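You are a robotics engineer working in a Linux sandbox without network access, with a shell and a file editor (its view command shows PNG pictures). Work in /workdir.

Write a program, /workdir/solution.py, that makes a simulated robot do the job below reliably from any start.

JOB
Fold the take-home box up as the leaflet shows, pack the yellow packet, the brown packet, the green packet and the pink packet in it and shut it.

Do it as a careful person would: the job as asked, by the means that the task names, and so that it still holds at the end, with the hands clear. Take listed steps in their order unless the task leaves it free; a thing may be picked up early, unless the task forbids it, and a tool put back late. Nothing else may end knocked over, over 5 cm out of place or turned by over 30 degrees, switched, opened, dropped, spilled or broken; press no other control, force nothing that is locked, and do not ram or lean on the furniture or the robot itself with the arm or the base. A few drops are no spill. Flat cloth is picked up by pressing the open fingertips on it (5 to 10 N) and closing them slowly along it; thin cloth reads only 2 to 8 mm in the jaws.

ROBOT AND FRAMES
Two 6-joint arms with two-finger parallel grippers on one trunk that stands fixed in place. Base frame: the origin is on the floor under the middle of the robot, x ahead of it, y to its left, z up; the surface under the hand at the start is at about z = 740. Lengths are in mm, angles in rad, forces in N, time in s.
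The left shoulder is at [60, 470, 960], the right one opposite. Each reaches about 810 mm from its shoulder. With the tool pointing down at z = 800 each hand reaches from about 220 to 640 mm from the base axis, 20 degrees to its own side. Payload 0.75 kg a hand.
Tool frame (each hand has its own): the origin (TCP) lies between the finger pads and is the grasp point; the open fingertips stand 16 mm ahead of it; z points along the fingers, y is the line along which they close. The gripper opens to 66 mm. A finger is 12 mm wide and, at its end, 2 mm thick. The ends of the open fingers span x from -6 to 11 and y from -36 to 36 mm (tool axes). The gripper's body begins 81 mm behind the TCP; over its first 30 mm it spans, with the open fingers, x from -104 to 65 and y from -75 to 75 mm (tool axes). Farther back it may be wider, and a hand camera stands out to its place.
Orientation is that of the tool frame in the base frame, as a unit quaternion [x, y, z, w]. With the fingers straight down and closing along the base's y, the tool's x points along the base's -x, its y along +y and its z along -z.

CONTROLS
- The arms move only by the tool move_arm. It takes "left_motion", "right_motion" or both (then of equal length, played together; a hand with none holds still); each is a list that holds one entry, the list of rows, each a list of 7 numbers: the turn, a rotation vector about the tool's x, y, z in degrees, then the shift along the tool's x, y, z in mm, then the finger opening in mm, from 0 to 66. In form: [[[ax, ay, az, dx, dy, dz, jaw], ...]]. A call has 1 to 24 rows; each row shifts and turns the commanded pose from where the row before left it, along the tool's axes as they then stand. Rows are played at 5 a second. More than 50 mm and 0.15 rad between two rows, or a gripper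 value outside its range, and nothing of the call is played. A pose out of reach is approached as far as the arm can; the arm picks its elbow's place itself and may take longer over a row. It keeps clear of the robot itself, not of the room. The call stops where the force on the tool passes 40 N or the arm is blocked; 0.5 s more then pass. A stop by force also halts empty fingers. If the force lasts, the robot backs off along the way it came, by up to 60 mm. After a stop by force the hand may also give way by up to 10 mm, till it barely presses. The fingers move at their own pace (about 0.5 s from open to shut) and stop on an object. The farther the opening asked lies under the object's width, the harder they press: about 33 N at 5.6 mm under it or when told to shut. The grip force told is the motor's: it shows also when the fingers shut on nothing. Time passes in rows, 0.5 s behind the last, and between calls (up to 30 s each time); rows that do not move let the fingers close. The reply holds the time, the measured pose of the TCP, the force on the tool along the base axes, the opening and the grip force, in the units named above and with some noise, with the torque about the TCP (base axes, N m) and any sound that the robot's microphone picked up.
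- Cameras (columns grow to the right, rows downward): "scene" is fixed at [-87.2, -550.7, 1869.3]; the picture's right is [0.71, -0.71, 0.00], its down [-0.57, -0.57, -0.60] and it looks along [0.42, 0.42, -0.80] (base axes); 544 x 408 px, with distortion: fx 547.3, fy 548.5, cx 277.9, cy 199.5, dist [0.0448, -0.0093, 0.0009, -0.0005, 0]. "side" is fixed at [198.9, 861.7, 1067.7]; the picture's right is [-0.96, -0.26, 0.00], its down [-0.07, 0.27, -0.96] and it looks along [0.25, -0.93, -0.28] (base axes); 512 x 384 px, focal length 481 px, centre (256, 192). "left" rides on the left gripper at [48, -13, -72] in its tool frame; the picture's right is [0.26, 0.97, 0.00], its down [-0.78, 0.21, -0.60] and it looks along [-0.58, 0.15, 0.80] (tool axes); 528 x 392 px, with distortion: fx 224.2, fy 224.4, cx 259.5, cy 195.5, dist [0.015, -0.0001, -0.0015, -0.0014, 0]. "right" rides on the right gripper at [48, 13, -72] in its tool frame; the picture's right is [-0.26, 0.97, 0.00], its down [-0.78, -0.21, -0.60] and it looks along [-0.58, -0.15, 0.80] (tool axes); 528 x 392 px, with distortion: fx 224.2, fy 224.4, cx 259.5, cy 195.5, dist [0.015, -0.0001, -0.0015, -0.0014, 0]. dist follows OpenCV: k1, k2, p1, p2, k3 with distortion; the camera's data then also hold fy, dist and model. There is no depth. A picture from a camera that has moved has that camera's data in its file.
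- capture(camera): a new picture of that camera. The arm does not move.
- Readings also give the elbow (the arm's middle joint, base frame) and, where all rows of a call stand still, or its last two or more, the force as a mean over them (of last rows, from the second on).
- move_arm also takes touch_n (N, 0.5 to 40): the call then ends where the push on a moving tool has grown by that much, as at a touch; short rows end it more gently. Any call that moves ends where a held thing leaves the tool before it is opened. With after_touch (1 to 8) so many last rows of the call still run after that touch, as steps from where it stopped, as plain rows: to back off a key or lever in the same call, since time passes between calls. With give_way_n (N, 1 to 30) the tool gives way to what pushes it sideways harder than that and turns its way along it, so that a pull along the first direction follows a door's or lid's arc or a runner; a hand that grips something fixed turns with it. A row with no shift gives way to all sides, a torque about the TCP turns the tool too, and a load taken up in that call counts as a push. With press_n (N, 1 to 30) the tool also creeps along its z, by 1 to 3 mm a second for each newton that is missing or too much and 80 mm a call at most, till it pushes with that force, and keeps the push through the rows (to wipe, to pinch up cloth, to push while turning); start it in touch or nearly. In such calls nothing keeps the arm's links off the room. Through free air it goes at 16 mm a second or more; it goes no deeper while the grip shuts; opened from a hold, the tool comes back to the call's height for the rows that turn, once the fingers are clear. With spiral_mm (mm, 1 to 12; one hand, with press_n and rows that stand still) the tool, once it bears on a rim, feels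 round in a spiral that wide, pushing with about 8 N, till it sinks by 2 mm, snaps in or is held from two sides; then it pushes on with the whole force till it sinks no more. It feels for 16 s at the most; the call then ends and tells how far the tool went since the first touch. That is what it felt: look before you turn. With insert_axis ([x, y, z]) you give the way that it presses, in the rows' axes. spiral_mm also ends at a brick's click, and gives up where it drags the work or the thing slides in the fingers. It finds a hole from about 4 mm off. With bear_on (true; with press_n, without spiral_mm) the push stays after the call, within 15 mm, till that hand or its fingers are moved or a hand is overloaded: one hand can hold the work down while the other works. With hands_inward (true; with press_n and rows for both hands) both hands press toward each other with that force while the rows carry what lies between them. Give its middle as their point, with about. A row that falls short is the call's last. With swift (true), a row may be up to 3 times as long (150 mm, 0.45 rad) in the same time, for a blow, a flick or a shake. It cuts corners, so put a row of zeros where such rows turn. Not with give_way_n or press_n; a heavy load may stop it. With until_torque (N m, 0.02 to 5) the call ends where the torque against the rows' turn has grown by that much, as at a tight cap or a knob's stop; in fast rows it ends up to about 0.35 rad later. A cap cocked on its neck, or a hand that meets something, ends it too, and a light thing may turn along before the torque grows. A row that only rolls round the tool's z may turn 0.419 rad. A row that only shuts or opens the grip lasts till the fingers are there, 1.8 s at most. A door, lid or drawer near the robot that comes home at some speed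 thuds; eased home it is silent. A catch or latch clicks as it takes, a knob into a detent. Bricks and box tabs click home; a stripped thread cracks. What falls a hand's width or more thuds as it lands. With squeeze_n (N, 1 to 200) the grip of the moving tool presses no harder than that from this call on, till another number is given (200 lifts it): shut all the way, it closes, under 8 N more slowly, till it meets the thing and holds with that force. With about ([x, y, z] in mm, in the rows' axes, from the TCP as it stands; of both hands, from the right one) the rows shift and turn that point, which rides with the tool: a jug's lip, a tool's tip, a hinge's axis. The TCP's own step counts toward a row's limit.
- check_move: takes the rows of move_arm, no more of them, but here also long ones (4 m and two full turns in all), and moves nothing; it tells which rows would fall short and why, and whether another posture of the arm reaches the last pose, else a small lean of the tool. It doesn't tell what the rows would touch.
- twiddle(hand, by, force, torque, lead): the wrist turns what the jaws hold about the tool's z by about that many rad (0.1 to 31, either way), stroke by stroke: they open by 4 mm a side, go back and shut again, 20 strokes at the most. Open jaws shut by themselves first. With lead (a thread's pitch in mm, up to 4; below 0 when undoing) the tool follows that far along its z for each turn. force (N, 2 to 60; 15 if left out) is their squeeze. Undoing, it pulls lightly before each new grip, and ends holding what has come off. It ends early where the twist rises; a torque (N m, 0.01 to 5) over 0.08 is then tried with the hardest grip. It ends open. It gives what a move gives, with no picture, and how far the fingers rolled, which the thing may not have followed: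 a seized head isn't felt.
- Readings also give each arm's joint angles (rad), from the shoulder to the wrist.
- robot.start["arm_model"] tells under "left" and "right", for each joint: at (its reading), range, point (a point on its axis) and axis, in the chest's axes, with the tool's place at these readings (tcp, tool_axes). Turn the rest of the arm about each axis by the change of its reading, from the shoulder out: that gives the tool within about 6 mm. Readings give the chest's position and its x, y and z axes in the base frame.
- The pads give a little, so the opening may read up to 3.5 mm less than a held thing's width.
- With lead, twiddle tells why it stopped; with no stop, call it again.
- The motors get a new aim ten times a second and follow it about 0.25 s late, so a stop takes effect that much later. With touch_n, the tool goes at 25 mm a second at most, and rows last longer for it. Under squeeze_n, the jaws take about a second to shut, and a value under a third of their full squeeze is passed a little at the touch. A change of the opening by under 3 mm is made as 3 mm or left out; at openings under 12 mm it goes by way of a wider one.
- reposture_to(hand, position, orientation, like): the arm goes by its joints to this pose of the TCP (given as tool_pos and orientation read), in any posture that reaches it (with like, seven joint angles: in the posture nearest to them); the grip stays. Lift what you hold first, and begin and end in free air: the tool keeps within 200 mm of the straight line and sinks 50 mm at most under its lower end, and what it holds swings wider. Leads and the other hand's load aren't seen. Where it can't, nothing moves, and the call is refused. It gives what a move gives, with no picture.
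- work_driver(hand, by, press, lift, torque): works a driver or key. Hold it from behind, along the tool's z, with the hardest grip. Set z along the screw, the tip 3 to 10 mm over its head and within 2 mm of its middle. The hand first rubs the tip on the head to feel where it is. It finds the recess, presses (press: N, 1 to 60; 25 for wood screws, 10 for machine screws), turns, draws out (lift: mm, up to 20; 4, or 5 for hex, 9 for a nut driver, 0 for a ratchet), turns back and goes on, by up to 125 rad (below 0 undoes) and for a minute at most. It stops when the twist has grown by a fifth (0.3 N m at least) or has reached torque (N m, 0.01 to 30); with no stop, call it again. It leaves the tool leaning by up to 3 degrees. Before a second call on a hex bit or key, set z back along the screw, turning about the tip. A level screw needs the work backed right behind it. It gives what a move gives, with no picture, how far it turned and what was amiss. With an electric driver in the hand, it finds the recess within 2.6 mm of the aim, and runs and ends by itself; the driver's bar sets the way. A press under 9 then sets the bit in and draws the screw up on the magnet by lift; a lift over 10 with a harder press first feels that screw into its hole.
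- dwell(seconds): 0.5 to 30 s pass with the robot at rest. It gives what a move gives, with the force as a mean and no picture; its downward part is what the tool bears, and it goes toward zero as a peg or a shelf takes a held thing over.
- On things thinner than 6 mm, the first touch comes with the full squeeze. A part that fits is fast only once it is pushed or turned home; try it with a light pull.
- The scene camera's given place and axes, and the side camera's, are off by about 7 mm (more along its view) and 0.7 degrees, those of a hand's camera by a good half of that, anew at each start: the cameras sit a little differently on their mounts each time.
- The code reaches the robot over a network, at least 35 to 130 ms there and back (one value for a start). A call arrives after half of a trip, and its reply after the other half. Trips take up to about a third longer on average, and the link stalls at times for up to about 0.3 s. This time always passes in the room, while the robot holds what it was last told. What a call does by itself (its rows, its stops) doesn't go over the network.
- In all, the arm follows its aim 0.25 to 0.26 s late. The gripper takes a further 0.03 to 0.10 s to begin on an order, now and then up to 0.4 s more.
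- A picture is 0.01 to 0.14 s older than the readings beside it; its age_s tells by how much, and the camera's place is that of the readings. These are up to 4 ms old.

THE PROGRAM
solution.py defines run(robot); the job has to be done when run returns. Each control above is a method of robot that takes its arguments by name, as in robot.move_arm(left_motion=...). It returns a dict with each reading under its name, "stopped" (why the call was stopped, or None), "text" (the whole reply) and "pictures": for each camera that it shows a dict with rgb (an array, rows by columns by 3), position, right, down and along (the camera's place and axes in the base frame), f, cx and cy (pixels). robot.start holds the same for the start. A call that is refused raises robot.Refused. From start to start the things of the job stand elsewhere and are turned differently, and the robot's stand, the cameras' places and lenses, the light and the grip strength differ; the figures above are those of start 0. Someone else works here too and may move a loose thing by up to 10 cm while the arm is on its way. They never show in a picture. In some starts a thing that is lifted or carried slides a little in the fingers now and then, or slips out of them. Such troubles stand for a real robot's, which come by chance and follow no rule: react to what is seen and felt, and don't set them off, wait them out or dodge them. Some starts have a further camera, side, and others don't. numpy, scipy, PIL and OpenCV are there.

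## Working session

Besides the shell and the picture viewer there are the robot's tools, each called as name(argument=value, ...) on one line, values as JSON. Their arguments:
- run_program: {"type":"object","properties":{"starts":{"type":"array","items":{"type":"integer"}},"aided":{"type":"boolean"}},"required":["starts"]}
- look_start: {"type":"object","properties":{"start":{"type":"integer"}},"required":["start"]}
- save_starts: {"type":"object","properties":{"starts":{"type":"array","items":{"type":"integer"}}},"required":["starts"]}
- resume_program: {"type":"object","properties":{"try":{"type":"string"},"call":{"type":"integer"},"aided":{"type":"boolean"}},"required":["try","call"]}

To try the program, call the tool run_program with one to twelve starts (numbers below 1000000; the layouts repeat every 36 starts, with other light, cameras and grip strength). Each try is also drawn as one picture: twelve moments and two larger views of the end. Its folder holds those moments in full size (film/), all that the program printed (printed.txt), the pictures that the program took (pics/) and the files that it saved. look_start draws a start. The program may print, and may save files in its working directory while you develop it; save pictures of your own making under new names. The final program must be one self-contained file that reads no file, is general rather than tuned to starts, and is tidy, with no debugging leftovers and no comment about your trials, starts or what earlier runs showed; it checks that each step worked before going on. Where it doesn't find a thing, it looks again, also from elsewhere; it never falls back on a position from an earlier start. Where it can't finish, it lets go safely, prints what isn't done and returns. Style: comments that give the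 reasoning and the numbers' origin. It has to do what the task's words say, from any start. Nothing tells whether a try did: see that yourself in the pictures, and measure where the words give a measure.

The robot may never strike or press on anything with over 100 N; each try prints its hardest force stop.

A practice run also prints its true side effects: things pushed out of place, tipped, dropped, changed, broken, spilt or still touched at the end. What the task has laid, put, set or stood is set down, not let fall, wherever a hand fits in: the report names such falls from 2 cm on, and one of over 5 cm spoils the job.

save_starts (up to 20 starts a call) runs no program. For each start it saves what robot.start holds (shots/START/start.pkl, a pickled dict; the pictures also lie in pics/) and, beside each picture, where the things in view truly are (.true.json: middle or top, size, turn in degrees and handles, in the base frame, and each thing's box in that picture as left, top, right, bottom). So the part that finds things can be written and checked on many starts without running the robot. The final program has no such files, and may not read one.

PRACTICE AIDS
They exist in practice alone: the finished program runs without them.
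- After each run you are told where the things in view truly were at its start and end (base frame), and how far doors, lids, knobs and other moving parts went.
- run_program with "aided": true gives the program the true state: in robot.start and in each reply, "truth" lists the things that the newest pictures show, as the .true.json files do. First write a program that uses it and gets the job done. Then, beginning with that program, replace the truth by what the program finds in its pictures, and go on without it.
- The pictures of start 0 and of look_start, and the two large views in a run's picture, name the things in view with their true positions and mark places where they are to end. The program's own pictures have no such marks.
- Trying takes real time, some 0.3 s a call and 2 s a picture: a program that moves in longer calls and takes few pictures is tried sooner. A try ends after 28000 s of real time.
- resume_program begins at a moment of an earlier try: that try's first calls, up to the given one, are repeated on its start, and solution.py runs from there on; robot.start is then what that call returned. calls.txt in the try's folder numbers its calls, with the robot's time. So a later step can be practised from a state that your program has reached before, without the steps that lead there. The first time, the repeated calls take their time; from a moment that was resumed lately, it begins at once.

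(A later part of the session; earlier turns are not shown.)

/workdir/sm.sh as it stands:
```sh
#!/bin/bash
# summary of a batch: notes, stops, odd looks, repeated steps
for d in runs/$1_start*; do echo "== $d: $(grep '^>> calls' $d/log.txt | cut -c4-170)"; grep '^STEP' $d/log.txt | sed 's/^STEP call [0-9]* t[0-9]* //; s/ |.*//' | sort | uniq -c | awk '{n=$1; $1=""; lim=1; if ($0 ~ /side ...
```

run_program(starts=[2,3,9,11,16,17,18,19], aided=true)

```text
start 2: the program ran to its end; ended at 984 s after 631 calls; force stops 1, the hardest at 40 N; side effects: none; picture: runs/067_start2/film.png
truly, at the start (base frame, mm): take-home box middle [465.0, 201.0, 741.0], turned 9.0 degrees; packet middle [291.0, -172.0, 752.0], turned -93.0 degrees; take-home box inside top [465.0, 203.0, 743.0], turned 9.0 degrees; packet middle [395.0, -141.0, 752.0], turned 58.0 degrees; packet middle [484.0, -114.0, 752.0], turned -85.0 degrees; packet middle [620.0, -207.0, 752.0], turned -23.0 degrees; take-home box left side middle [353.0, 185.0, 741.0], turned to 0.0 degrees (shut 90.0, open 0.0); take-home box left front ear middle [370.0, 75.0, 741.0], turned to -0.0 degrees (shut 90.0, open 0.0); take-home box left back ear middle [338.0, 291.0, 741.0], turned to 0.0 degrees (shut 90.0, open 0.0); take-home box front wall middle [481.0, 94.0, 741.0], turned to -0.0 degrees (shut 90.0, open 0.0); take-home box back wall middle [449.0, 308.0, 741.0], turned to -0.0 degrees (shut 90.0, open 0.0); take-home box wall top middle [485.0, 70.0, 741.0], turned to -0.0 degrees (shut 90.0, open 0.0); take-home box inner wall middle [489.0, 46.0, 741.0], turned to 0.0 degrees (shut 90.0, open 0.0); take-home box right side middle [577.0, 218.0, 741.0], turned to 0.0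 degrees (shut 90.0, open 0.0); take-home box left lid wing middle [331.0, 398.0, 741.0], turned to 0.0 degrees (shut 90.0, open 0.0); take-home box right front ear middle [593.0, 109.0, 741.0], turned to -0.0 degrees (shut 90.0, open 0.0)
truly, at the end (base frame, mm): take-home box middle [397.0, -75.0, 741.0], turned 0.0 degrees; packet middle [459.0, -70.0, 755.0], turned -91.0 degrees; take-home box inside top [397.0, -73.0, 743.0], turned 0.0 degrees; packet middle [418.0, -67.0, 755.0], turned 90.0 degrees; packet middle [379.0, -68.0, 755.0], turned 90.0 degrees; packet middle [341.0, -68.0, 755.0], turned -90.0 degrees; take-home box wall top middle [398.0, -159.0, 785.0], turned to 82.1 degrees (shut 90.0, open 0.0); take-home box front wall middle [398.0, -162.0, 763.0], turned to 89.4 degrees (shut 90.0, open 0.0); take-home box inner wall middle [398.0, -155.0, 764.0], turned to 97.1 degrees (shut 90.0, open 0.0); take-home box right front ear middle [462.0, -158.0, 763.0], turned to 89.6 degrees (shut 90.0, open 0.0); take-home box lid flap middle [398.0, -150.0, 761.0], turned to 84.2 degrees (shut 90.0, open 0.0); take-home box left front ear middle [334.0, -159.0, 763.0], turned to 89.6 degrees (shut 90.0, open 0.0); take-home box lid middle [397.0, -68.0, 781.0], turned to 95.1 degrees (shut 90.0, open 0.0); take-home box right side middle [489.0, -74.0, 763.0], turned to 90.2 degrees (shut 90.0, open 0.0); take-home box right lid wing middle [484.0, -69.0, 765.0], turned to 92.3 degrees (shut 90.0, open 0.0); take-home box left side middle [306.0, -76.0, 763.0], turned to 90.1 degrees (shut 90.0, open 0.0)
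truly, parts that move: take-home box left side turns from 90 (shut) to 0 (open) degrees: 0 at the start, 0 to 159.6 on the way, 90.1 at the end; take-home box left front ear turns from 90 (shut) to 0 (open) degrees: -0 at the start, -74.9 to 149.4 on the way, 89.6 at the end; take-home box left back ear turns from 90 (shut) to 0 (open) degrees: 0 at the start, -74.8 to 151.3 on the way, 89.4 at the end; take-home box front wall turns from 90 (shut) to 0 (open) degrees: -0 at the start, -0.1 to 90.6 on the way, 89.4 at the end; take-home box back wall turns from 90 (shut) to 0 (open) degrees: -0 at the start, -0.5 to 90.6 on the way, 87.2 at the end; take-home box wall top turns from 90 (shut) to 0 (open) degrees: -0 at the start, -0 to 98.1 on the way, 82.1 at the end; take-home box inner wall turns from 90 (shut) to 0 (open) degrees: 0 at the start, 0 to 110 on the way, 97.1 at the end; take-home box right side turns from 90 (shut) to 0 (open) degrees: 0 at the start, 0 to 161.1 on the way, 90.2 at the end
Trouble when trying to slide the blank into reach: stopped in row 11 (left hand): the force on the tool passed its limit at 40 N (the readings are from after the stop); the commanded pose is now the measured one
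The box is folded, packed and shut.
calls 631 t984 steps 44 last: None | T[397 -75 1] ns=90 nfe=90 nbe=89 fs=90 ffe=90 fbe=89 fw=89 wt=82 iw=97 bw=87 l=95 nwg=91 fwg=92 fl=84

start 3: the program ran to its end; ended at 951 s after 624 calls; force stops 0; side effects: none; picture: runs/067_start3/film.png
truly, at the start (base frame, mm): take-home box middle [365.0, 58.0, 742.0], turned -2.0 degrees; packet middle [273.0, -216.0, 752.0], turned -79.0 degrees; take-home box inside top [365.0, 60.0, 743.0], turned -2.0 degrees; packet middle [385.0, -184.0, 752.0], turned -80.0 degrees; packet middle [472.0, -220.0, 752.0], turned -82.0 degrees; packet middle [602.0, -143.0, 752.0], turned 8.0 degrees; take-home box back wall middle [369.0, 166.0, 742.0], turned to -0.1 degrees (shut 90.0, open 0.0); take-home box left side middle [252.0, 63.0, 742.0], turned to -0.0 degrees (shut 90.0, open 0.0); take-home box left back ear middle [256.0, 170.0, 742.0], turned to 0.0 degrees (shut 90.0, open 0.0); take-home box right side middle [478.0, 54.0, 742.0], turned to -0.0 degrees (shut 90.0, open 0.0); take-home box front wall middle [361.0, -50.0, 742.0], turned to -0.0 degrees (shut 90.0, open 0.0); take-home box right back ear middle [482.0, 161.0, 742.0], turned to 0.0 degrees (shut 90.0, open 0.0); take-home box wall top middle [360.0, -75.0, 742.0], turned to 0.0 degrees (shut 90.0, open 0.0); take-home box left front ear middle [248.0, -48.0, 742.0], turned to -0.0 degrees (shut 90.0, open 0.0); take-home box lid middle [373.0, 269.0, 741.0], turned to 0.1 degrees (shut 90.0, open 0.0); take-home box inner wall middle [359.0, -99.0, 742.0], turned to 0.0 degrees (shut 90.0, open 0.0)
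truly, at the end (base frame, mm): take-home box middle [380.0, -83.0, 741.0], turned 0.0 degrees; packet middle [450.0, -75.0, 755.0], turned -91.0 degrees; take-home box inside top [380.0, -81.0, 743.0], turned 0.0 degrees; packet middle [415.0, -83.0, 755.0], turned -91.0 degrees; packet middle [370.0, -78.0, 755.0], turned 89.0 degrees; packet middle [325.0, -82.0, 755.0], turned -90.0 degrees; take-home box wall top middle [380.0, -166.0, 785.0], turned to 83.9 degrees (shut 90.0, open 0.0); take-home box front wall middle [380.0, -170.0, 763.0], turned to 89.4 degrees (shut 90.0, open 0.0); take-home box inner wall middle [380.0, -163.0, 764.0], turned to 95.3 degrees (shut 90.0, open 0.0); take-home box right front ear middle [444.0, -166.0, 763.0], turned to 89.6 degrees (shut 90.0, open 0.0); take-home box lid flap middle [380.0, -158.0, 761.0], turned to 84.2 degrees (shut 90.0, open 0.0); take-home box left front ear middle [315.0, -166.0, 763.0], turned to 89.5 degrees (shut 90.0, open 0.0); take-home box lid middle [380.0, -76.0, 781.0], turned to 95.1 degrees (shut 90.0, open 0.0); take-home box right side middle [471.0, -83.0, 763.0], turned to 90.4 degrees (shut 90.0, open 0.0); take-home box right lid wing middle [467.0, -78.0, 765.0], turned to 88.8 degrees (shut 90.0, open 0.0); take-home box left side middle [288.0, -83.0, 763.0], turned to 89.6 degrees (shut 90.0, open 0.0)
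truly, parts that move: take-home box back wall turns from 90 (shut) to 0 (open) degrees: -0.1 at the start, -0.3 to 90.6 on the way, 87.2 at the end; take-home box left side turns from 90 (shut) to 0 (open) degrees: -0 at the start, -0 to 157.9 on the way, 89.6 at the end; take-home box left back ear turns from 90 (shut) to 0 (open) degrees: 0 at the start, -69.1 to 150 on the way, 89.3 at the end; take-home box right side turns from 90 (shut) to 0 (open) degrees: -0 at the start, -0 to 161 on the way, 90.4 at the end; take-home box front wall turns from 90 (shut) to 0 (open) degrees: -0 at the start, -0.1 to 90.6 on the way, 89.4 at the end; take-home box right back ear turns from 90 (shut) to 0 (open) degrees: 0 at the start, -78.9 to 150.5 on the way, 89.4 at the end; take-home box wall top turns from 90 (shut) to 0 (open) degrees: 0 at the start, 0 to 97.8 on the way, 83.9 at the end; take-home box left front ear turns from 90 (shut) to 0 (open) degrees: -0 at the start, -69.2 to 149.8 on the way, 89.5 at the end
Trouble when trying to pack the brown packet: the brown packet is not in the hand
Trouble when trying to pack the brown packet: the brown packet is not in the hand
The box is folded, packed and shut.
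calls 624 t952 steps 44 last: None | T[380 -83 0] ns=90 nfe=90 nbe=89 fs=90 ffe=90 fbe=89 fw=89 wt=84 iw=95 bw=87 l=95 nwg=90 fwg=89 fl=84

start 9: the program ran to its end; ended at 854 s after 569 calls; force stops 0; side effects: none; picture: runs/067_start9/film.png
truly, at the start (base frame, mm): take-home box middle [374.0, 64.0, 741.0], turned 9.0 degrees; packet middle [311.0, -146.0, 754.0], turned -93.0 degrees; take-home box inside top [374.0, 65.0, 743.0], turned 9.0 degrees; packet middle [568.0, -7.0, 752.0], turned -79.0 degrees; packet middle [409.0, -226.0, 752.0], turned -79.0 degrees; packet middle [551.0, -269.0, 752.0], turned -17.0 degrees; take-home box left side middle [263.0, 45.0, 741.0], turned to 0.0 degrees (shut 90.0, open 0.0); take-home box left front ear middle [281.0, -64.0, 741.0], turned to -0.0 degrees (shut 90.0, open 0.0); take-home box left back ear middle [246.0, 151.0, 741.0], turned to 0.0 degrees (shut 90.0, open 0.0); take-home box front wall middle [392.0, -43.0, 741.0], turned to -0.0 degrees (shut 90.0, open 0.0); take-home box inner wall middle [400.0, -92.0, 741.0], turned to 0.0 degrees (shut 90.0, open 0.0); take-home box wall top middle [396.0, -68.0, 741.0], turned to 0.0 degrees (shut 90.0, open 0.0); take-home box back wall middle [357.0, 171.0, 741.0], turned to 0.0 degrees (shut 90.0, open 0.0); take-home box right side middle [486.0, 82.0, 741.0], turned to -0.0 degrees (shut 90.0, open 0.0); take-home box right front ear middle [504.0, -27.0, 741.0], turned to -0.0 degrees (shut 90.0, open 0.0); take-home box left lid wing middle [237.0, 258.0, 741.0], turned to 0.0 degrees (shut 90.0, open 0.0)
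truly, at the end (base frame, mm): take-home box middle [391.0, -76.0, 741.0], turned 1.0 degrees; packet middle [456.0, -65.0, 755.0], turned -89.0 degrees; take-home box inside top [391.0, -74.0, 743.0], turned 1.0 degrees; packet middle [410.0, -71.0, 755.0], turned -90.0 degrees; packet middle [368.0, -74.0, 755.0], turned -89.0 degrees; packet middle [334.0, -72.0, 755.0], turned -89.0 degrees; take-home box wall top middle [392.0, -159.0, 785.0], turned to 82.6 degrees (shut 90.0, open 0.0); take-home box front wall middle [392.0, -163.0, 763.0], turned to 89.4 degrees (shut 90.0, open 0.0); take-home box inner wall middle [392.0, -156.0, 764.0], turned to 96.5 degrees (shut 90.0, open 0.0); take-home box right front ear middle [456.0, -158.0, 763.0], turned to 89.6 degrees (shut 90.0, open 0.0); take-home box lid flap middle [392.0, -151.0, 761.0], turned to 84.4 degrees (shut 90.0, open 0.0); take-home box left front ear middle [328.0, -160.0, 763.0], turned to 89.5 degrees (shut 90.0, open 0.0); take-home box lid middle [391.0, -69.0, 781.0], turned to 95.1 degrees (shut 90.0, open 0.0); take-home box right side middle [482.0, -75.0, 763.0], turned to 90.5 degrees (shut 90.0, open 0.0); take-home box right lid wing middle [478.0, -70.0, 765.0], turned to 90.4 degrees (shut 90.0, open 0.0); take-home box left side middle [300.0, -77.0, 763.0], turned to 89.7 degrees (shut 90.0, open 0.0)
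truly, parts that move: take-home box left side turns from 90 (shut) to 0 (open) degrees: 0 at the start, 0 to 158.6 on the way, 89.7 at the end; take-home box left front ear turns from 90 (shut) to 0 (open) degrees: -0 at the start, -71.7 to 150.5 on the way, 89.5 at the end; take-home box left back ear turns from 90 (shut) to 0 (open) degrees: 0 at the start, -71.7 to 150.5 on the way, 89.3 at the end; take-home box front wall turns from 90 (shut) to 0 (open) degrees: -0 at the start, -0.1 to 90.2 on the way, 89.4 at the end; take-home box inner wall turns from 90 (shut) to 0 (open) degrees: 0 at the start, 0 to 110.7 on the way, 96.5 at the end; take-home box wall top turns from 90 (shut) to 0 (open) degrees: 0 at the start, 0 to 97.9 on the way, 82.6 at the end; take-home box back wall turns from 90 (shut) to 0 (open) degrees: 0 at the start, -0.7 to 90.6 on the way, 87.2 at the end; take-home box right side turns from 90 (shut) to 0 (open) degrees: -0 at the start, -0 to 160.6 on the way, 90.5 at the end
The box is folded, packed and shut.
calls 569 t854 steps 40 last: None | T[391 -76 1] ns=90 nfe=90 nbe=89 fs=90 ffe=90 fbe=89 fw=89 wt=83 iw=96 bw=87 l=95 nwg=88 fwg=90 fl=84

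start 11: the program ran to its end; ended at 879 s after 572 calls; force stops 0; side effects: none; picture: runs/067_start11/film.png
truly, at the start (base frame, mm): take-home box middle [337.0, 132.0, 742.0], turned 1.0 degrees; packet middle [299.0, -215.0, 752.0], turned -88.0 degrees; take-home box inside top [337.0, 134.0, 743.0], turned 1.0 degrees; packet middle [625.0, -150.0, 752.0], turned 16.0 degrees; packet middle [467.0, -195.0, 752.0], turned -82.0 degrees; packet middle [620.0, -302.0, 752.0], turned 168.0 degrees; take-home box inner wall middle [339.0, -26.0, 742.0], turned to 0.0 degrees (shut 90.0, open 0.0); take-home box wall top middle [339.0, -1.0, 742.0], turned to 0.0 degrees (shut 90.0, open 0.0); take-home box front wall middle [338.0, 24.0, 742.0], turned to -0.0 degrees (shut 90.0, open 0.0); take-home box left front ear middle [226.0, 20.0, 742.0], turned to -0.0 degrees (shut 90.0, open 0.0); take-home box left side middle [224.0, 130.0, 742.0], turned to -0.0 degrees (shut 90.0, open 0.0); take-home box right front ear middle [451.0, 23.0, 742.0], turned to -0.0 degrees (shut 90.0, open 0.0); take-home box left back ear middle [222.0, 238.0, 742.0], turned to 0.0 degrees (shut 90.0, open 0.0); take-home box back wall middle [335.0, 240.0, 742.0], turned to -0.1 degrees (shut 90.0, open 0.0); take-home box right side middle [450.0, 134.0, 742.0], turned to -0.0 degrees (shut 90.0, open 0.0); take-home box right back ear middle [448.0, 241.0, 742.0], turned to 0.0 degrees (shut 90.0, open 0.0)
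truly, at the end (base frame, mm): take-home box middle [381.0, -78.0, 741.0], turned 0.0 degrees; packet middle [441.0, -70.0, 755.0], turned -89.0 degrees; take-home box inside top [381.0, -76.0, 743.0], turned 0.0 degrees; packet middle [400.0, -71.0, 755.0], turned -89.0 degrees; packet middle [370.0, -73.0, 755.0], turned 91.0 degrees; packet middle [327.0, -70.0, 755.0], turned 91.0 degrees; take-home box wall top middle [382.0, -161.0, 785.0], turned to 86.0 degrees (shut 90.0, open 0.0); take-home box front wall middle [382.0, -165.0, 763.0], turned to 89.3 degrees (shut 90.0, open 0.0); take-home box inner wall middle [382.0, -157.0, 764.0], turned to 93.1 degrees (shut 90.0, open 0.0); take-home box right front ear middle [446.0, -161.0, 763.0], turned to 89.5 degrees (shut 90.0, open 0.0); take-home box lid flap middle [382.0, -153.0, 761.0], turned to 84.5 degrees (shut 90.0, open 0.0); take-home box left front ear middle [317.0, -162.0, 763.0], turned to 89.5 degrees (shut 90.0, open 0.0); take-home box lid middle [381.0, -71.0, 781.0], turned to 95.1 degrees (shut 90.0, open 0.0); take-home box right side middle [472.0, -77.0, 763.0], turned to 90.0 degrees (shut 90.0, open 0.0); take-home box right lid wing middle [466.0, -72.0, 765.0], turned to 95.6 degrees (shut 90.0, open 0.0); take-home box left side middle [289.0, -78.0, 763.0], turned to 89.7 degrees (shut 90.0, open 0.0)
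truly, parts that move: take-home box inner wall turns from 90 (shut) to 0 (open) degrees: 0 at the start, 0 to 109.2 on the way, 93.1 at the end; take-home box wall top turns from 90 (shut) to 0 (open) degrees: 0 at the start, 0 to 95.1 on the way, 86 at the end; take-home box front wall turns from 90 (shut) to 0 (open) degrees: -0 at the start, -0 to 90 on the way, 89.3 at the end; take-home box left front ear turns from 90 (shut) to 0 (open) degrees: -0 at the start, -67.7 to 150.7 on the way, 89.5 at the end; take-home box left side turns from 90 (shut) to 0 (open) degrees: -0 at the start, -0 to 157.5 on the way, 89.7 at the end; take-home box right front ear turns from 90 (shut) to 0 (open) degrees: -0 at the start, -76.5 to 149.6 on the way, 89.5 at the end; take-home box left back ear turns from 90 (shut) to 0 (open) degrees: 0 at the start, -67.7 to 149.7 on the way, 89.3 at the end; take-home box back wall turns from 90 (shut) to 0 (open) degrees: -0.1 at the start, -0.3 to 90.6 on the way, 87.2 at the end
The box is folded, packed and shut.
calls 572 t879 steps 40 last: None | T[381 -78 0] ns=90 nfe=90 nbe=89 fs=90 ffe=90 fbe=89 fw=89 wt=86 iw=93 bw=87 l=95 nwg=89 fwg=96 fl=84

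start 16: the program ran to its end; ended at 849 s after 541 calls; force stops 0; side effects: none; picture: runs/067_start16/film.png
truly, at the start (base frame, mm): take-home box middle [445.0, 35.0, 741.0], turned -3.0 degrees; packet middle [361.0, -191.0, 754.0], turned -117.0 degrees; take-home box inside top [445.0, 37.0, 743.0], turned -3.0 degrees; packet middle [337.0, -320.0, 752.0], turned 179.0 degrees; packet middle [443.0, -235.0, 752.0], turned -90.0 degrees; packet middle [524.0, -201.0, 752.0], turned -121.0 degrees; take-home box left side middle [332.0, 40.0, 741.0], turned to 0.0 degrees (shut 90.0, open 0.0); take-home box left back ear middle [337.0, 148.0, 741.0], turned to 0.0 degrees (shut 90.0, open 0.0); take-home box left front ear middle [327.0, -70.0, 741.0], turned to -0.0 degrees (shut 90.0, open 0.0); take-home box back wall middle [450.0, 143.0, 741.0], turned to -0.0 degrees (shut 90.0, open 0.0); take-home box inner wall middle [438.0, -122.0, 741.0], turned to -0.0 degrees (shut 90.0, open 0.0); take-home box front wall middle [440.0, -73.0, 741.0], turned to -0.0 degrees (shut 90.0, open 0.0); take-home box wall top middle [439.0, -98.0, 741.0], turned to -0.0 degrees (shut 90.0, open 0.0); take-home box right side middle [558.0, 30.0, 741.0], turned to -0.0 degrees (shut 90.0, open 0.0); take-home box left lid wing middle [352.0, 254.0, 741.0], turned to 0.0 degrees (shut 90.0, open 0.0); take-home box right front ear middle [553.0, -80.0, 741.0], turned to -0.0 degrees (shut 90.0, open 0.0)
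truly, at the end (base frame, mm): take-home box middle [389.0, -79.0, 741.0], turned -1.0 degrees; packet middle [447.0, -74.0, 755.0], turned -91.0 degrees; take-home box inside top [390.0, -77.0, 743.0], turned -1.0 degrees; packet middle [410.0, -74.0, 755.0], turned -92.0 degrees; packet middle [371.0, -74.0, 755.0], turned -92.0 degrees; packet middle [333.0, -71.0, 755.0], turned -92.0 degrees; take-home box wall top middle [388.0, -163.0, 785.0], turned to 83.4 degrees (shut 90.0, open 0.0); take-home box front wall middle [388.0, -166.0, 763.0], turned to 89.4 degrees (shut 90.0, open 0.0); take-home box inner wall middle [388.0, -159.0, 764.0], turned to 95.6 degrees (shut 90.0, open 0.0); take-home box right front ear middle [452.0, -164.0, 763.0], turned to 89.6 degrees (shut 90.0, open 0.0); take-home box lid flap middle [388.0, -154.0, 761.0], turned to 84.5 degrees (shut 90.0, open 0.0); take-home box left front ear middle [323.0, -161.0, 763.0], turned to 89.5 degrees (shut 90.0, open 0.0); take-home box lid middle [390.0, -72.0, 781.0], turned to 95.1 degrees (shut 90.0, open 0.0); take-home box right side middle [481.0, -81.0, 763.0], turned to 90.6 degrees (shut 90.0, open 0.0); take-home box right lid wing middle [476.0, -76.0, 765.0], turned to 91.0 degrees (shut 90.0, open 0.0); take-home box left side middle [298.0, -77.0, 763.0], turned to 89.8 degrees (shut 90.0, open 0.0)
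truly, parts that move: take-home box left side turns from 90 (shut) to 0 (open) degrees: 0 at the start, 0 to 158 on the way, 89.8 at the end; take-home box left back ear turns from 90 (shut) to 0 (open) degrees: 0 at the start, -69.7 to 150.4 on the way, 89.3 at the end; take-home box left front ear turns from 90 (shut) to 0 (open) degrees: -0 at the start, -69.8 to 149.3 on the way, 89.5 at the end; take-home box back wall turns from 90 (shut) to 0 (open) degrees: -0 at the start, -1.2 to 90.6 on the way, 87.2 at the end; take-home box inner wall turns from 90 (shut) to 0 (open) degrees: -0 at the start, -0 to 109.1 on the way, 95.6 at the end; take-home box front wall turns from 90 (shut) to 0 (open) degrees: -0 at the start, -0.1 to 90.1 on the way, 89.4 at the end; take-home box wall top turns from 90 (shut) to 0 (open) degrees: -0 at the start, -0 to 97.3 on the way, 83.4 at the end; take-home box right side turns from 90 (shut) to 0 (open) degrees: -0 at the start, -0 to 160.7 on the way, 90.6 at the end
The box is folded, packed and shut.
calls 541 t849 steps 38 last: None | T[389 -79 -1] ns=90 nfe=90 nbe=89 fs=91 ffe=90 fbe=89 fw=89 wt=83 iw=96 bw=87 l=95 nwg=90 fwg=91 fl=84

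start 17: the program ran to its end; ended at 970 s after 697 calls; force stops 0; side effects: none; picture: runs/067_start17/film.png
truly, at the start (base frame, mm): take-home box middle [421.0, 106.0, 741.0], turned -12.0 degrees; packet middle [312.0, -153.0, 752.0], turned 104.0 degrees; take-home box inside top [422.0, 108.0, 743.0], turned -12.0 degrees; packet middle [559.0, -153.0, 752.0], turned -91.0 degrees; packet middle [493.0, -135.0, 752.0], turned -89.0 degrees; packet middle [646.0, -153.0, 752.0], turned 106.0 degrees; take-home box left side middle [311.0, 131.0, 741.0], turned to 0.0 degrees (shut 90.0, open 0.0); take-home box left back ear middle [334.0, 236.0, 741.0], turned to 0.0 degrees (shut 90.0, open 0.0); take-home box left front ear middle [287.0, 23.0, 741.0], turned to -0.0 degrees (shut 90.0, open 0.0); take-home box back wall middle [444.0, 212.0, 741.0], turned to -0.0 degrees (shut 90.0, open 0.0); take-home box front wall middle [398.0, 1.0, 741.0], turned to -0.0 degrees (shut 90.0, open 0.0); take-home box wall top middle [393.0, -24.0, 741.0], turned to -0.0 degrees (shut 90.0, open 0.0); take-home box inner wall middle [388.0, -48.0, 741.0], turned to 0.0 degrees (shut 90.0, open 0.0); take-home box left lid wing middle [366.0, 338.0, 741.0], turned to 0.0 degrees (shut 90.0, open 0.0); take-home box right side middle [532.0, 82.0, 741.0], turned to 0.0 degrees (shut 90.0, open 0.0); take-home box lid middle [466.0, 313.0, 741.0], turned to 0.0 degrees (shut 90.0, open 0.0)
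truly, at the end (base frame, mm): take-home box middle [383.0, -73.0, 741.0], turned -2.0 degrees; packet middle [459.0, -63.0, 755.0], turned 88.0 degrees; take-home box inside top [383.0, -72.0, 743.0], turned -2.0 degrees; packet middle [404.0, -66.0, 755.0], turned -92.0 degrees; packet middle [359.0, -58.0, 755.0], turned -93.0 degrees; packet middle [328.0, -72.0, 755.0], turned 87.0 degrees; take-home box wall top middle [380.0, -157.0, 785.0], turned to 82.1 degrees (shut 90.0, open 0.0); take-home box inner wall middle [380.0, -153.0, 764.0], turned to 96.9 degrees (shut 90.0, open 0.0); take-home box front wall middle [380.0, -160.0, 763.0], turned to 89.4 degrees (shut 90.0, open 0.0); take-home box right front ear middle [445.0, -159.0, 763.0], turned to 89.5 degrees (shut 90.0, open 0.0); take-home box left front ear middle [315.0, -154.0, 763.0], turned to 89.5 degrees (shut 90.0, open 0.0); take-home box lid flap middle [393.0, 164.0, 895.0], turned to 56.3 degrees (shut 90.0, open 0.0); take-home box right side middle [475.0, -77.0, 763.0], turned to 89.3 degrees (shut 90.0, open 0.0); take-home box left side middle [292.0, -70.0, 763.0], turned to 88.9 degrees (shut 90.0, open 0.0); take-home box left back ear middle [319.0, 14.0, 763.0], turned to 85.3 degrees (shut 90.0, open 0.0); take-home box right back ear middle [454.0, 9.0, 763.0], turned to 84.7 degrees (shut 90.0, open 0.0)
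truly, parts that move: take-home box left side turns from 90 (shut) to 0 (open) degrees: 0 at the start, 0 to 157.9 on the way, 88.9 at the end; take-home box left back ear turns from 90 (shut) to 0 (open) degrees: 0 at the start, -69.1 to 150.1 on the way, 85.3 at the end; take-home box left front ear turns from 90 (shut) to 0 (open) degrees: -0 at the start, -69.2 to 150.2 on the way, 89.5 at the end; take-home box back wall turns from 90 (shut) to 0 (open) degrees: -0 at the start, -1.2 to 90.6 on the way, 38.3 at the end; take-home box front wall turns from 90 (shut) to 0 (open) degrees: -0 at the start, -0.1 to 90.4 on the way, 89.4 at the end; take-home box wall top turns from 90 (shut) to 0 (open) degrees: -0 at the start, -0 to 98 on the way, 82.1 at the end; take-home box inner wall turns from 90 (shut) to 0 (open) degrees: 0 at the start, 0 to 110.8 on the way, 96.9 at the end; take-home box left lid wing turns from 90 (shut) to 0 (open) degrees: 0 at the start, 0 to 160.9 on the way, 91.3 at the end
Trouble when trying to pack the brown packet: the brown packet is not in the hand
Trouble when trying to pack the brown packet: stopped in row 4 (right hand): the held thing left the tool; the commanded pose is now the measured one
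too many
STOPPED by hook
calls 697 t970 steps 49 last: pack the brown packet | T[383 -73 -2] ns=89 nfe=90 nbe=85 fs=89 ffe=90 fbe=85 fw=89 wt=82 iw=97 bw=38 l=4 nwg=91 fwg=97 fl=56

start 18: the program ran to its end; ended at 876 s after 531 calls; force stops 0; side effects: none; picture: runs/067_start18/film.png
truly, at the start (base frame, mm): take-home box middle [384.0, -4.0, 741.0], turned -4.0 degrees; packet middle [295.0, -275.0, 752.0], turned -87.0 degrees; take-home box inside top [384.0, -2.0, 743.0], turned -4.0 degrees; packet middle [611.0, -213.0, 752.0], turned 65.0 degrees; packet middle [407.0, -200.0, 754.0], turned 147.0 degrees; packet middle [518.0, -262.0, 752.0], turned -101.0 degrees; take-home box back wall middle [392.0, 104.0, 741.0], turned to 0.0 degrees (shut 90.0, open 0.0); take-home box left back ear middle [279.0, 112.0, 741.0], turned to 0.0 degrees (shut 90.0, open 0.0); take-home box left side middle [271.0, 5.0, 741.0], turned to 0.0 degrees (shut 90.0, open 0.0); take-home box lid middle [400.0, 207.0, 741.0], turned to 0.0 degrees (shut 90.0, open 0.0); take-home box right back ear middle [504.0, 95.0, 741.0], turned to 0.0 degrees (shut 90.0, open 0.0); take-home box left lid wing middle [297.0, 217.0, 741.0], turned to 0.0 degrees (shut 90.0, open 0.0); take-home box inner wall middle [372.0, -161.0, 741.0], turned to -0.0 degrees (shut 90.0, open 0.0); take-home box right side middle [497.0, -13.0, 741.0], turned to 0.0 degrees (shut 90.0, open 0.0); take-home box front wall middle [376.0, -112.0, 741.0], turned to -0.0 degrees (shut 90.0, open 0.0); take-home box wall top middle [374.0, -137.0, 741.0], turned to -0.0 degrees (shut 90.0, open 0.0)
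truly, at the end (base frame, mm): take-home box middle [378.0, -75.0, 741.0], turned 0.0 degrees; packet middle [436.0, -70.0, 755.0], turned -89.0 degrees; take-home box inside top [378.0, -73.0, 743.0], turned 0.0 degrees; packet middle [402.0, -71.0, 755.0], turned 88.0 degrees; packet middle [365.0, -65.0, 755.0], turned -89.0 degrees; packet middle [323.0, -71.0, 755.0], turned -90.0 degrees; take-home box wall top middle [379.0, -158.0, 785.0], turned to 84.8 degrees (shut 90.0, open 0.0); take-home box front wall middle [379.0, -162.0, 763.0], turned to 89.3 degrees (shut 90.0, open 0.0); take-home box inner wall middle [379.0, -155.0, 764.0], turned to 94.2 degrees (shut 90.0, open 0.0); take-home box right front ear middle [443.0, -158.0, 763.0], turned to 89.5 degrees (shut 90.0, open 0.0); take-home box lid flap middle [379.0, -150.0, 761.0], turned to 84.5 degrees (shut 90.0, open 0.0); take-home box left front ear middle [314.0, -159.0, 763.0], turned to 89.5 degrees (shut 90.0, open 0.0); take-home box lid middle [378.0, -68.0, 781.0], turned to 95.1 degrees (shut 90.0, open 0.0); take-home box right side middle [470.0, -74.0, 763.0], turned to 90.1 degrees (shut 90.0, open 0.0); take-home box right lid wing middle [464.0, -69.0, 765.0], turned to 92.1 degrees (shut 90.0, open 0.0); take-home box left side middle [286.0, -76.0, 763.0], turned to 89.6 degrees (shut 90.0, open 0.0)
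truly, parts that move: take-home box back wall turns from 90 (shut) to 0 (open) degrees: 0 at the start, -0.7 to 90.6 on the way, 87.2 at the end; take-home box left back ear turns from 90 (shut) to 0 (open) degrees: 0 at the start, -67.7 to 150.7 on the way, 89.3 at the end; take-home box left side turns from 90 (shut) to 0 (open) degrees: 0 at the start, 0 to 157.4 on the way, 89.6 at the end; take-home box lid turns from 90 (shut) to 0 (open) degrees: 0 at the start, -0.3 to 95.1 on the way, 95.1 at the end; take-home box right back ear turns from 90 (shut) to 0 (open) degrees: 0 at the start, -77.7 to 149.7 on the way, 89.4 at the end; take-home box left lid wing turns from 90 (shut) to 0 (open) degrees: 0 at the start, 0 to 158.8 on the way, 90.2 at the end; take-home box inner wall turns from 90 (shut) to 0 (open) degrees: -0 at the start, -0 to 110.2 on the way, 94.2 at the end; take-home box right side turns from 90 (shut) to 0 (open) degrees: 0 at the start, 0 to 160.5 on the way, 90.1 at the end
The box is folded, packed and shut.
calls 531 t876 steps 37 last: None | T[378 -75 1] ns=90 nfe=90 nbe=89 fs=90 ffe=90 fbe=89 fw=89 wt=85 iw=94 bw=87 l=95 nwg=90 fwg=92 fl=84

start 19: the program ran to its end; ended at 858 s after 540 calls; force stops 0; side effects: none; picture: runs/067_start19/film.png
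truly, at the start (base frame, mm): take-home box middle [405.0, 61.0, 742.0], turned 6.0 degrees; packet middle [414.0, -310.0, 752.0], turned -65.0 degrees; take-home box inside top [405.0, 62.0, 743.0], turned 6.0 degrees; packet middle [279.0, -321.0, 752.0], turned -93.0 degrees; packet middle [328.0, -194.0, 752.0], turned -174.0 degrees; packet middle [535.0, -212.0, 752.0], turned -46.0 degrees; take-home box left front ear middle [305.0, -62.0, 742.0], turned to -0.0 degrees (shut 90.0, open 0.0); take-home box left side middle [292.0, 48.0, 742.0], turned to -0.0 degrees (shut 90.0, open 0.0); take-home box front wall middle [417.0, -47.0, 742.0], turned to -0.0 degrees (shut 90.0, open 0.0); take-home box wall top middle [420.0, -72.0, 742.0], turned to 0.0 degrees (shut 90.0, open 0.0); take-home box inner wall middle [422.0, -96.0, 742.0], turned to 0.0 degrees (shut 90.0, open 0.0); take-home box left back ear middle [281.0, 155.0, 742.0], turned to 0.0 degrees (shut 90.0, open 0.0); take-home box back wall middle [393.0, 168.0, 742.0], turned to -0.1 degrees (shut 90.0, open 0.0); take-home box right front ear middle [529.0, -36.0, 742.0], turned to -0.0 degrees (shut 90.0, open 0.0); take-home box right side middle [517.0, 73.0, 742.0], turned to -0.0 degrees (shut 90.0, open 0.0); take-home box left lid wing middle [278.0, 262.0, 741.0], turned to 0.0 degrees (shut 90.0, open 0.0)
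truly, at the end (base frame, mm): take-home box middle [383.0, -77.0, 741.0], turned 1.0 degrees; packet middle [441.0, -80.0, 755.0], turned -88.0 degrees; take-home box inside top [383.0, -75.0, 743.0], turned 1.0 degrees; packet middle [402.0, -75.0, 755.0], turned -89.0 degrees; packet middle [367.0, -72.0, 755.0], turned 91.0 degrees; packet middle [328.0, -77.0, 755.0], turned 91.0 degrees; take-home box wall top middle [384.0, -160.0, 785.0], turned to 81.7 degrees (shut 90.0, open 0.0); take-home box front wall middle [384.0, -163.0, 763.0], turned to 89.4 degrees (shut 90.0, open 0.0); take-home box right front ear middle [448.0, -159.0, 763.0], turned to 89.6 degrees (shut 90.0, open 0.0); take-home box inner wall middle [384.0, -156.0, 764.0], turned to 97.3 degrees (shut 90.0, open 0.0); take-home box lid flap middle [384.0, -152.0, 761.0], turned to 84.4 degrees (shut 90.0, open 0.0); take-home box left front ear middle [320.0, -161.0, 763.0], turned to 89.5 degrees (shut 90.0, open 0.0); take-home box lid middle [383.0, -70.0, 781.0], turned to 95.1 degrees (shut 90.0, open 0.0); take-home box right side middle [475.0, -76.0, 763.0], turned to 90.3 degrees (shut 90.0, open 0.0); take-home box right lid wing middle [470.0, -71.0, 765.0], turned to 90.8 degrees (shut 90.0, open 0.0); take-home box left side middle [292.0, -78.0, 763.0], turned to 89.6 degrees (shut 90.0, open 0.0)
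truly, parts that move: take-home box left front ear turns from 90 (shut) to 0 (open) degrees: -0 at the start, -70.6 to 150 on the way, 89.5 at the end; take-home box left side turns from 90 (shut) to 0 (open) degrees: -0 at the start, -0 to 158.3 on the way, 89.6 at the end; take-home box front wall turns from 90 (shut) to 0 (open) degrees: -0 at the start, -0.2 to 90.4 on the way, 89.4 at the end; take-home box wall top turns from 90 (shut) to 0 (open) degrees: 0 at the start, 0 to 97.3 on the way, 81.7 at the end; take-home box inner wall turns from 90 (shut) to 0 (open) degrees: 0 at the start, 0 to 108.4 on the way, 97.3 at the end; take-home box left back ear turns from 90 (shut) to 0 (open) degrees: 0 at the start, -70.6 to 150.9 on the way, 89.3 at the end; take-home box back wall turns from 90 (shut) to 0 (open) degrees: -0.1 at the start, -1 to 90.6 on the way, 87.2 at the end; take-home box right front ear turns from 90 (shut) to 0 (open) degrees: -0 at the start, -78.8 to 148.3 on the way, 89.6 at the end
The box is folded, packed and shut.
calls 540 t858 steps 38 last: None | T[383 -77 1] ns=90 nfe=90 nbe=89 fs=90 ffe=90 fbe=89 fw=89 wt=82 iw=97 bw=87 l=95 nwg=88 fwg=91 fl=84
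```

```bash
cd /workdir; sh sm.sh 067; python3 lg.py 067_start17 | sed -n '/pack the yellow/,$p' | cut -c1-150; grep PACKET runs/067_start17/log.txt | grep -E " brown" | tail -32 | cut -c1-90
```

```text
== runs/067_start11: calls 572 t879 steps 40 last: None | T[381 -78 0] ns=90 nfe=90 nbe=89 fs=90 ffe=90 fbe=89 fw=89 wt=86 iw=93 bw=87 l=95 nwg=89 fwg=96 fl=84

     !! 278 stopped in row 3 (right hand): the held thing left the tool; 
== runs/067_start16: calls 541 t849 steps 38 last: None | T[389 -79 -1] ns=90 nfe=90 nbe=89 fs=91 ffe=90 fbe=89 fw=89 wt=83 iw=96 bw=87 l=95 nwg=90 fwg=91 fl=84

== runs/067_start17: calls 697 t970 steps 49 last: pack the brown packet | T[383 -73 -2] ns=89 nfe=90 nbe=85 fs=89 ffe=90 fbe=85 fw=89 wt=82 iw=97 bw=38 l=4 nwg=91 fwg=97 fl=56
   x11 look into the tray;   x7 pack the brown packet;   x2 pack the pink packet;
     !! 279 stopped in row 3 (right hand): the held thing left the tool; 
     !! 282 stopped in row 3 (right hand): the held thing left the tool; 
>> Trouble when trying to pack the brown packet: the brown packet is not in the hand
     !! 584 stopped in row 4 (right hand): the held thing left the tool; 
>> Trouble when trying to pack the brown packet: stopped in row 4 (right hand): the held thing left the tool; 
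>> too many
>> STOPPED by hook
== runs/067_start18: calls 531 t876 steps 37 last: None | T[378 -75 1] ns=90 nfe=90 nbe=89 fs=90 ffe=90 fbe=89 fw=89 wt=85 iw=94 bw=87 l=95 nwg=90 fwg=92 fl=84

     !! 248 stopped in row 3 (right hand): the held thing left the tool; 
== runs/067_start19: calls 540 t858 steps 38 last: None | T[383 -77 1] ns=90 nfe=90 nbe=89 fs=90 ffe=90 fbe=89 fw=89 wt=82 iw=97 bw=87 l=95 nwg=88 fwg=91 fl=84

     !! 266 stopped in row 3 (right hand): the held thing left the tool; 
== runs/067_start2: calls 631 t984 steps 44 last: None | T[397 -75 1] ns=90 nfe=90 nbe=89 fs=90 ffe=90 fbe=89 fw=89 wt=82 iw=97 bw=87 l=95 nwg=91 fwg=92 fl=84
   x6 fold the front wall;   x2 move the yellow packet aside;
     !! 85 stopped in row 11 (left hand): the force on the tool passed its limit at 40 N 
>> Trouble when trying to slide the blank into reach: stopped in row 11 (left hand): the force on the tool passed its limit at 40 N 
== runs/067_start3: calls 624 t952 steps 44 last: None | T[380 -83 0] ns=90 nfe=90 nbe=89 fs=90 ffe=90 fbe=89 fw=89 wt=84 iw=95 bw=87 l=95 nwg=90 fwg=89 fl=84
   x7 look into the tray;   x3 pack the brown packet;
>> Trouble when trying to pack the brown packet: the brown packet is not in the hand
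>> Trouble when trying to pack the brown packet: the brown packet is not in the hand
== runs/067_start9: calls 569 t854 steps 40 last: None | T[391 -76 1] ns=90 nfe=90 nbe=89 fs=90 ffe=90 fbe=89 fw=89 wt=83 iw=96 bw=87 l=95 nwg=88 fwg=90 fl=84
   x6 look into the tray;   x2 pack the brown packet;
     !! 263 stopped in row 3 (right hand): the held thing left the tool; 
STEP call 428 t659 pack the yellow packet 
  LOOK 441 q=0.57 [390.1 -71.8 0.1] err[-0.9 1.2 -0.2] fs=90 wt=92(82)*
  SLIP 444 [2.58 -0.64 -0.13] [0.71] Grasp(lean=10, skew=0, tilt=0, offset=0)
STEP call 446 t685 look into the tray 
  LOOK 451 q=0.63 [395.5 -71.4 -0.1] err[-0.5 1.6 -0.1] wt=93(82)*
STEP call 451 t691 pack the brown packet 
  LOOK 463 q=0.64 [395.6 -72.2 -0.1] err[-0.4 0.8 -0.1] wt=93(82)*
  SLIP 466 [-0.43 5.74 1.72] [0.69] Grasp(lean=10, skew=0, tilt=0, offset=0)
STEP call 468 t710 look into the tray 
  LOOK 472 q=0.64 [395.5 -71.8 -0.1] err[-0.5 1.2 -0.1] wt=93(82)*
STEP call 472 t712 pack the green packet 
  LOOK 485 q=0.71 [395.5 -70.6 -0.1] err[-0.5 2.4 -0.1] wt=93(82)* fwg=98?
  SLIP 488 [1.51 0.37 -0.24] [0.77] Grasp(lean=10, skew=0, tilt=0, offset=0)
STEP call 490 t738 look into the tray 
  LOOK 495 q=0.65 [395.8 -71.2 -0.1] err[-0.2 1.8 -0.1] wt=93(82)*
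STEP call 495 t744 pack the pink packet 
  SLIP 507 [-2.45 1.86 4.29] [0.82] Grasp(lean=38, skew=-34, tilt=0, offset=0)
STEP call 509 t765 look into the tray 
  LOOK 513 q=0.65 [395.5 -71.5 -0.1] err[-0.5 1.5 -0.1] wt=92(82)*
STEP call 513 t768 pack the pink packet 
  LOOK 525 q=0.55 [395.6 -70.8 -0.1] err[-0.4 2.2 -0.1] wt=93(82)*
  SLIP 528 [-5.84 4.50 -2.43] [0.79] Grasp(lean=20, skew=0, tilt=0, offset=0)
STEP call 530 t790 look into the tray 
  LOOK 534 q=0.64 [390.6 -73.0 -1.1] err[-0.4 1.0 -0.1] ns=86(89) wt=93(82)*
  LOOK 538 q=0.63 [390.6 -72.4 -1.1] err[-0.4 1.6 -0.1] wt=94(82)* bw=40
  LOOK 542 q=0.71 [390.9 -72.2 -1.1] err[-0.1 1.8 -0.2] wt=95(82)*
STEP call 542 t796 pack the brown packet 
>> Trouble when trying to pack the brown packet: the brown packet is not in the hand
  LOOK 563 q=0.59 [384.5 -73.3 -1.6] err[-0.5 1.7 0.1] wt=95(82)*
STEP call 563 t827 look into the tray 
  LOOK 567 q=0.61 [384.2 -74.1 -1.6] err[-0.8 0.9 -0.1] wt=94(82)* l=4?
  LOOK 571 q=0.62 [383.9 -73.6 -1.6] err[-1.1 1.4 -0.0] wt=95(82)*
  LOOK 575 q=0.69 [384.4 -73.5 -1.7] err[-0.6 1.5 -0.1] nfe=82(90)* wt=95(82)*
STEP call 575 t834 pack the brown packet 
     !! 584 stopped in row 4 (right hand): the held thing left the tool; the commanded pose is now the measured one ['stopped in r
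>> Trouble when trying to pack the brown packet: stopped in row 4 (right hand): the held thing left the tool; the commanded pose is now the measured o
  LOOK 592 q=0.60 [384.6 -73.0 -1.7] err[-0.4 2.0 -0.0] nfe=82(90)* wt=95(82)*
STEP call 592 t860 look into the tray 
  LOOK 596 q=0.62 [384.3 -74.1 -1.7] err[-0.7 0.9 0.2] nfe=81(90)* wt=94(82)*
  LOOK 600 q=0.63 [384.2 -73.6 -1.7] err[-0.8 1.4 0.1] wt=94(82)*
  LOOK 604 q=0.70 [384.7 -73.8 -1.7] err[-0.3 1.2 0.2] nfe=80(90)* wt=94(82)*
STEP call 604 t867 pack the brown packet 
  LOOK 617 q=0.67 [387.7 -72.8 -1.6] err[-0.3 1.2 0.3] nfe=80(90)* wt=94(82)*
  SLIP 620 [3.01 -0.55 0.94] [0.71] Grasp(lean=10, skew=0, tilt=0, offset=0)
STEP call 622 t890 look into the tray 
  LOOK 627 q=0.66 [387.2 -73.0 -1.6] err[-0.8 1.0 -0.1] nfe=81(90)* wt=95(82)*
  LOOK 631 q=0.64 [387.1 -72.2 -1.6] err[-0.9 1.8 -0.0] wt=95(82)*
  LOOK 635 q=0.69 [387.5 -72.0 -1.7] err[-0.5 2.0 -0.1] nfe=80(90)* wt=95(82)*
STEP call 635 t901 pack the brown packet 
  LOOK 648 q=0.67 [384.0 -70.2 -2.2] err[1.0 2.8 0.0] nfe=80(90)* wt=94(82)*
  SLIP 651 [-0.97 4.96 -2.10] [0.74] Grasp(lean=10, skew=0, tilt=0, offset=0)
STEP call 653 t924 look into the tray 
  LOOK 658 q=0.65 [382.9 -71.5 -2.3] err[-0.1 1.5 -0.1] nfe=81(90)* wt=96(82)*
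  LOOK 662 q=0.64 [382.7 -71.4 -2.3] err[-0.3 1.6 -0.2] wt=95(82)*
  LOOK 666 q=0.67 [383.3 -71.0 -2.3] err[0.3 2.0 -0.1] nfe=80(90)* wt=95(82)*
STEP call 666 t935 pack the brown packet 
  LOOK 679 q=0.67 [383.4 -72.1 -2.2] err[0.4 0.9 -0.0] nfe=80(90)* wt=94(82)*
  SLIP 682 [0.32 4.78 0.06] [0.71] Grasp(lean=10, skew=0, tilt=0, offset=0)
STEP call 684 t958 look into the tray 
  LOOK 689 q=0.62 [382.5 -71.9 -2.3] err[-0.5 1.1 -0.1] nfe=81(90)* wt=93(82)*
  LOOK 693 q=0.63 [382.3 -71.4 -2.3] err[-0.7 1.6 -0.1] wt=94(82)*
  LOOK 697 q=0.68 [383.1 -71.2 -2.3] err[0.1 1.8 -0.1] nfe=80(90)* wt=94(82)*
STEP call 697 t970 pack the brown packet 
>> too many
>> STOPPED by hook
>> calls 697 t970 steps 49 last: pack the brown packet | T[383 -73 -2] ns=89 nfe=90 nbe=85 fs=89 ffe=90 fbe=85 fw=89 wt=82 iw=97 bw=38 l=4 nwg=91 fwg=
  PACKET 580 brown [419 -72 84] 0.87 err[-1 -1 0] z15 tilt0
  PACKET 592 brown [421 -68 87] 0.54 err[0 3 0] z15 tilt0
  PACKET 596 brown [420 -70 87] 0.91 err[-1 1 -0] z15 tilt0
  PACKET 596 brown [300 -47 87] 0.89 err[-31 27 -2] z15 tilt0
  PACKET 600 brown [420 -70 87] 0.92 err[-1 1 -0] z15 tilt0
  PACKET 600 brown [299 -56 87] 0.86 err[-32 18 -2] z15 tilt0
  PACKET 604 brown [421 -70 87] 0.88 err[0 1 0] z15 tilt0
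  PACKET 604 brown [298 -73 88] 0.92 err[-33 1 -1] z15 tilt0
  PACKET 607 brown [420 -72 87] 0.89 err[-1 -1 -0] z15 tilt0
  PACKET 609 brown [420 -72 86] 0.89 err[-1 -1 -1] z15 tilt0
  PACKET 627 brown [408 -67 88] 0.91 err[-0 1 -0] z15 tilt0
  PACKET 627 brown [301 -68 88] 0.90 err[-32 5 -1] z15 tilt0
  PACKET 631 brown [407 -67 88] 0.93 err[-1 1 0] z15 tilt0
  PACKET 631 brown [302 -67 88] 0.85 err[-31 6 -1] z15 tilt0
  PACKET 635 brown [408 -66 88] 0.90 err[0 2 0] z15 tilt0
  PACKET 635 brown [300 -73 88] 0.92 err[-33 0 -1] z15 tilt0
  PACKET 638 brown [408 -69 88] 0.91 err[-0 -1 -0] z15 tilt0
  PACKET 640 brown [408 -70 87] 0.89 err[-0 -2 -1] z15 tilt0
  PACKET 658 brown [402 -63 86] 0.90 err[-0 1 -0] z15 tilt0
  PACKET 658 brown [296 -67 87] 0.87 err[-32 5 0] z15 tilt0
  PACKET 662 brown [401 -63 86] 0.90 err[-1 1 -0] z15 tilt0
  PACKET 662 brown [298 -53 87] 0.87 err[-30 19 -0] z15 tilt0
  PACKET 666 brown [403 -62 86] 0.88 err[1 2 0] z15 tilt0
  PACKET 666 brown [296 -74 88] 0.87 err[-32 -2 1] z15 tilt0
  PACKET 669 brown [401 -65 85] 0.91 err[-1 -1 -1] z15 tilt0
  PACKET 671 brown [400 -65 86] 0.90 err[-2 -1 -0] z15 tilt0
  PACKET 689 brown [404 -65 87] 0.91 err[-0 1 -1] z15 tilt0
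  PACKET 689 brown [296 -70 87] 0.88 err[-32 2 0] z15 tilt0
  PACKET 693 brown [403 -65 88] 0.92 err[-1 1 -0] z15 tilt0
  PACKET 693 brown [297 -65 87] 0.85 err[-31 7 -0] z15 tilt0
  PACKET 697 brown [404 -64 88] 0.89 err[0 2 0] z15 tilt0
  PACKET 697 brown [295 -75 88] 0.86 err[-33 -3 1] z15 tilt0
```

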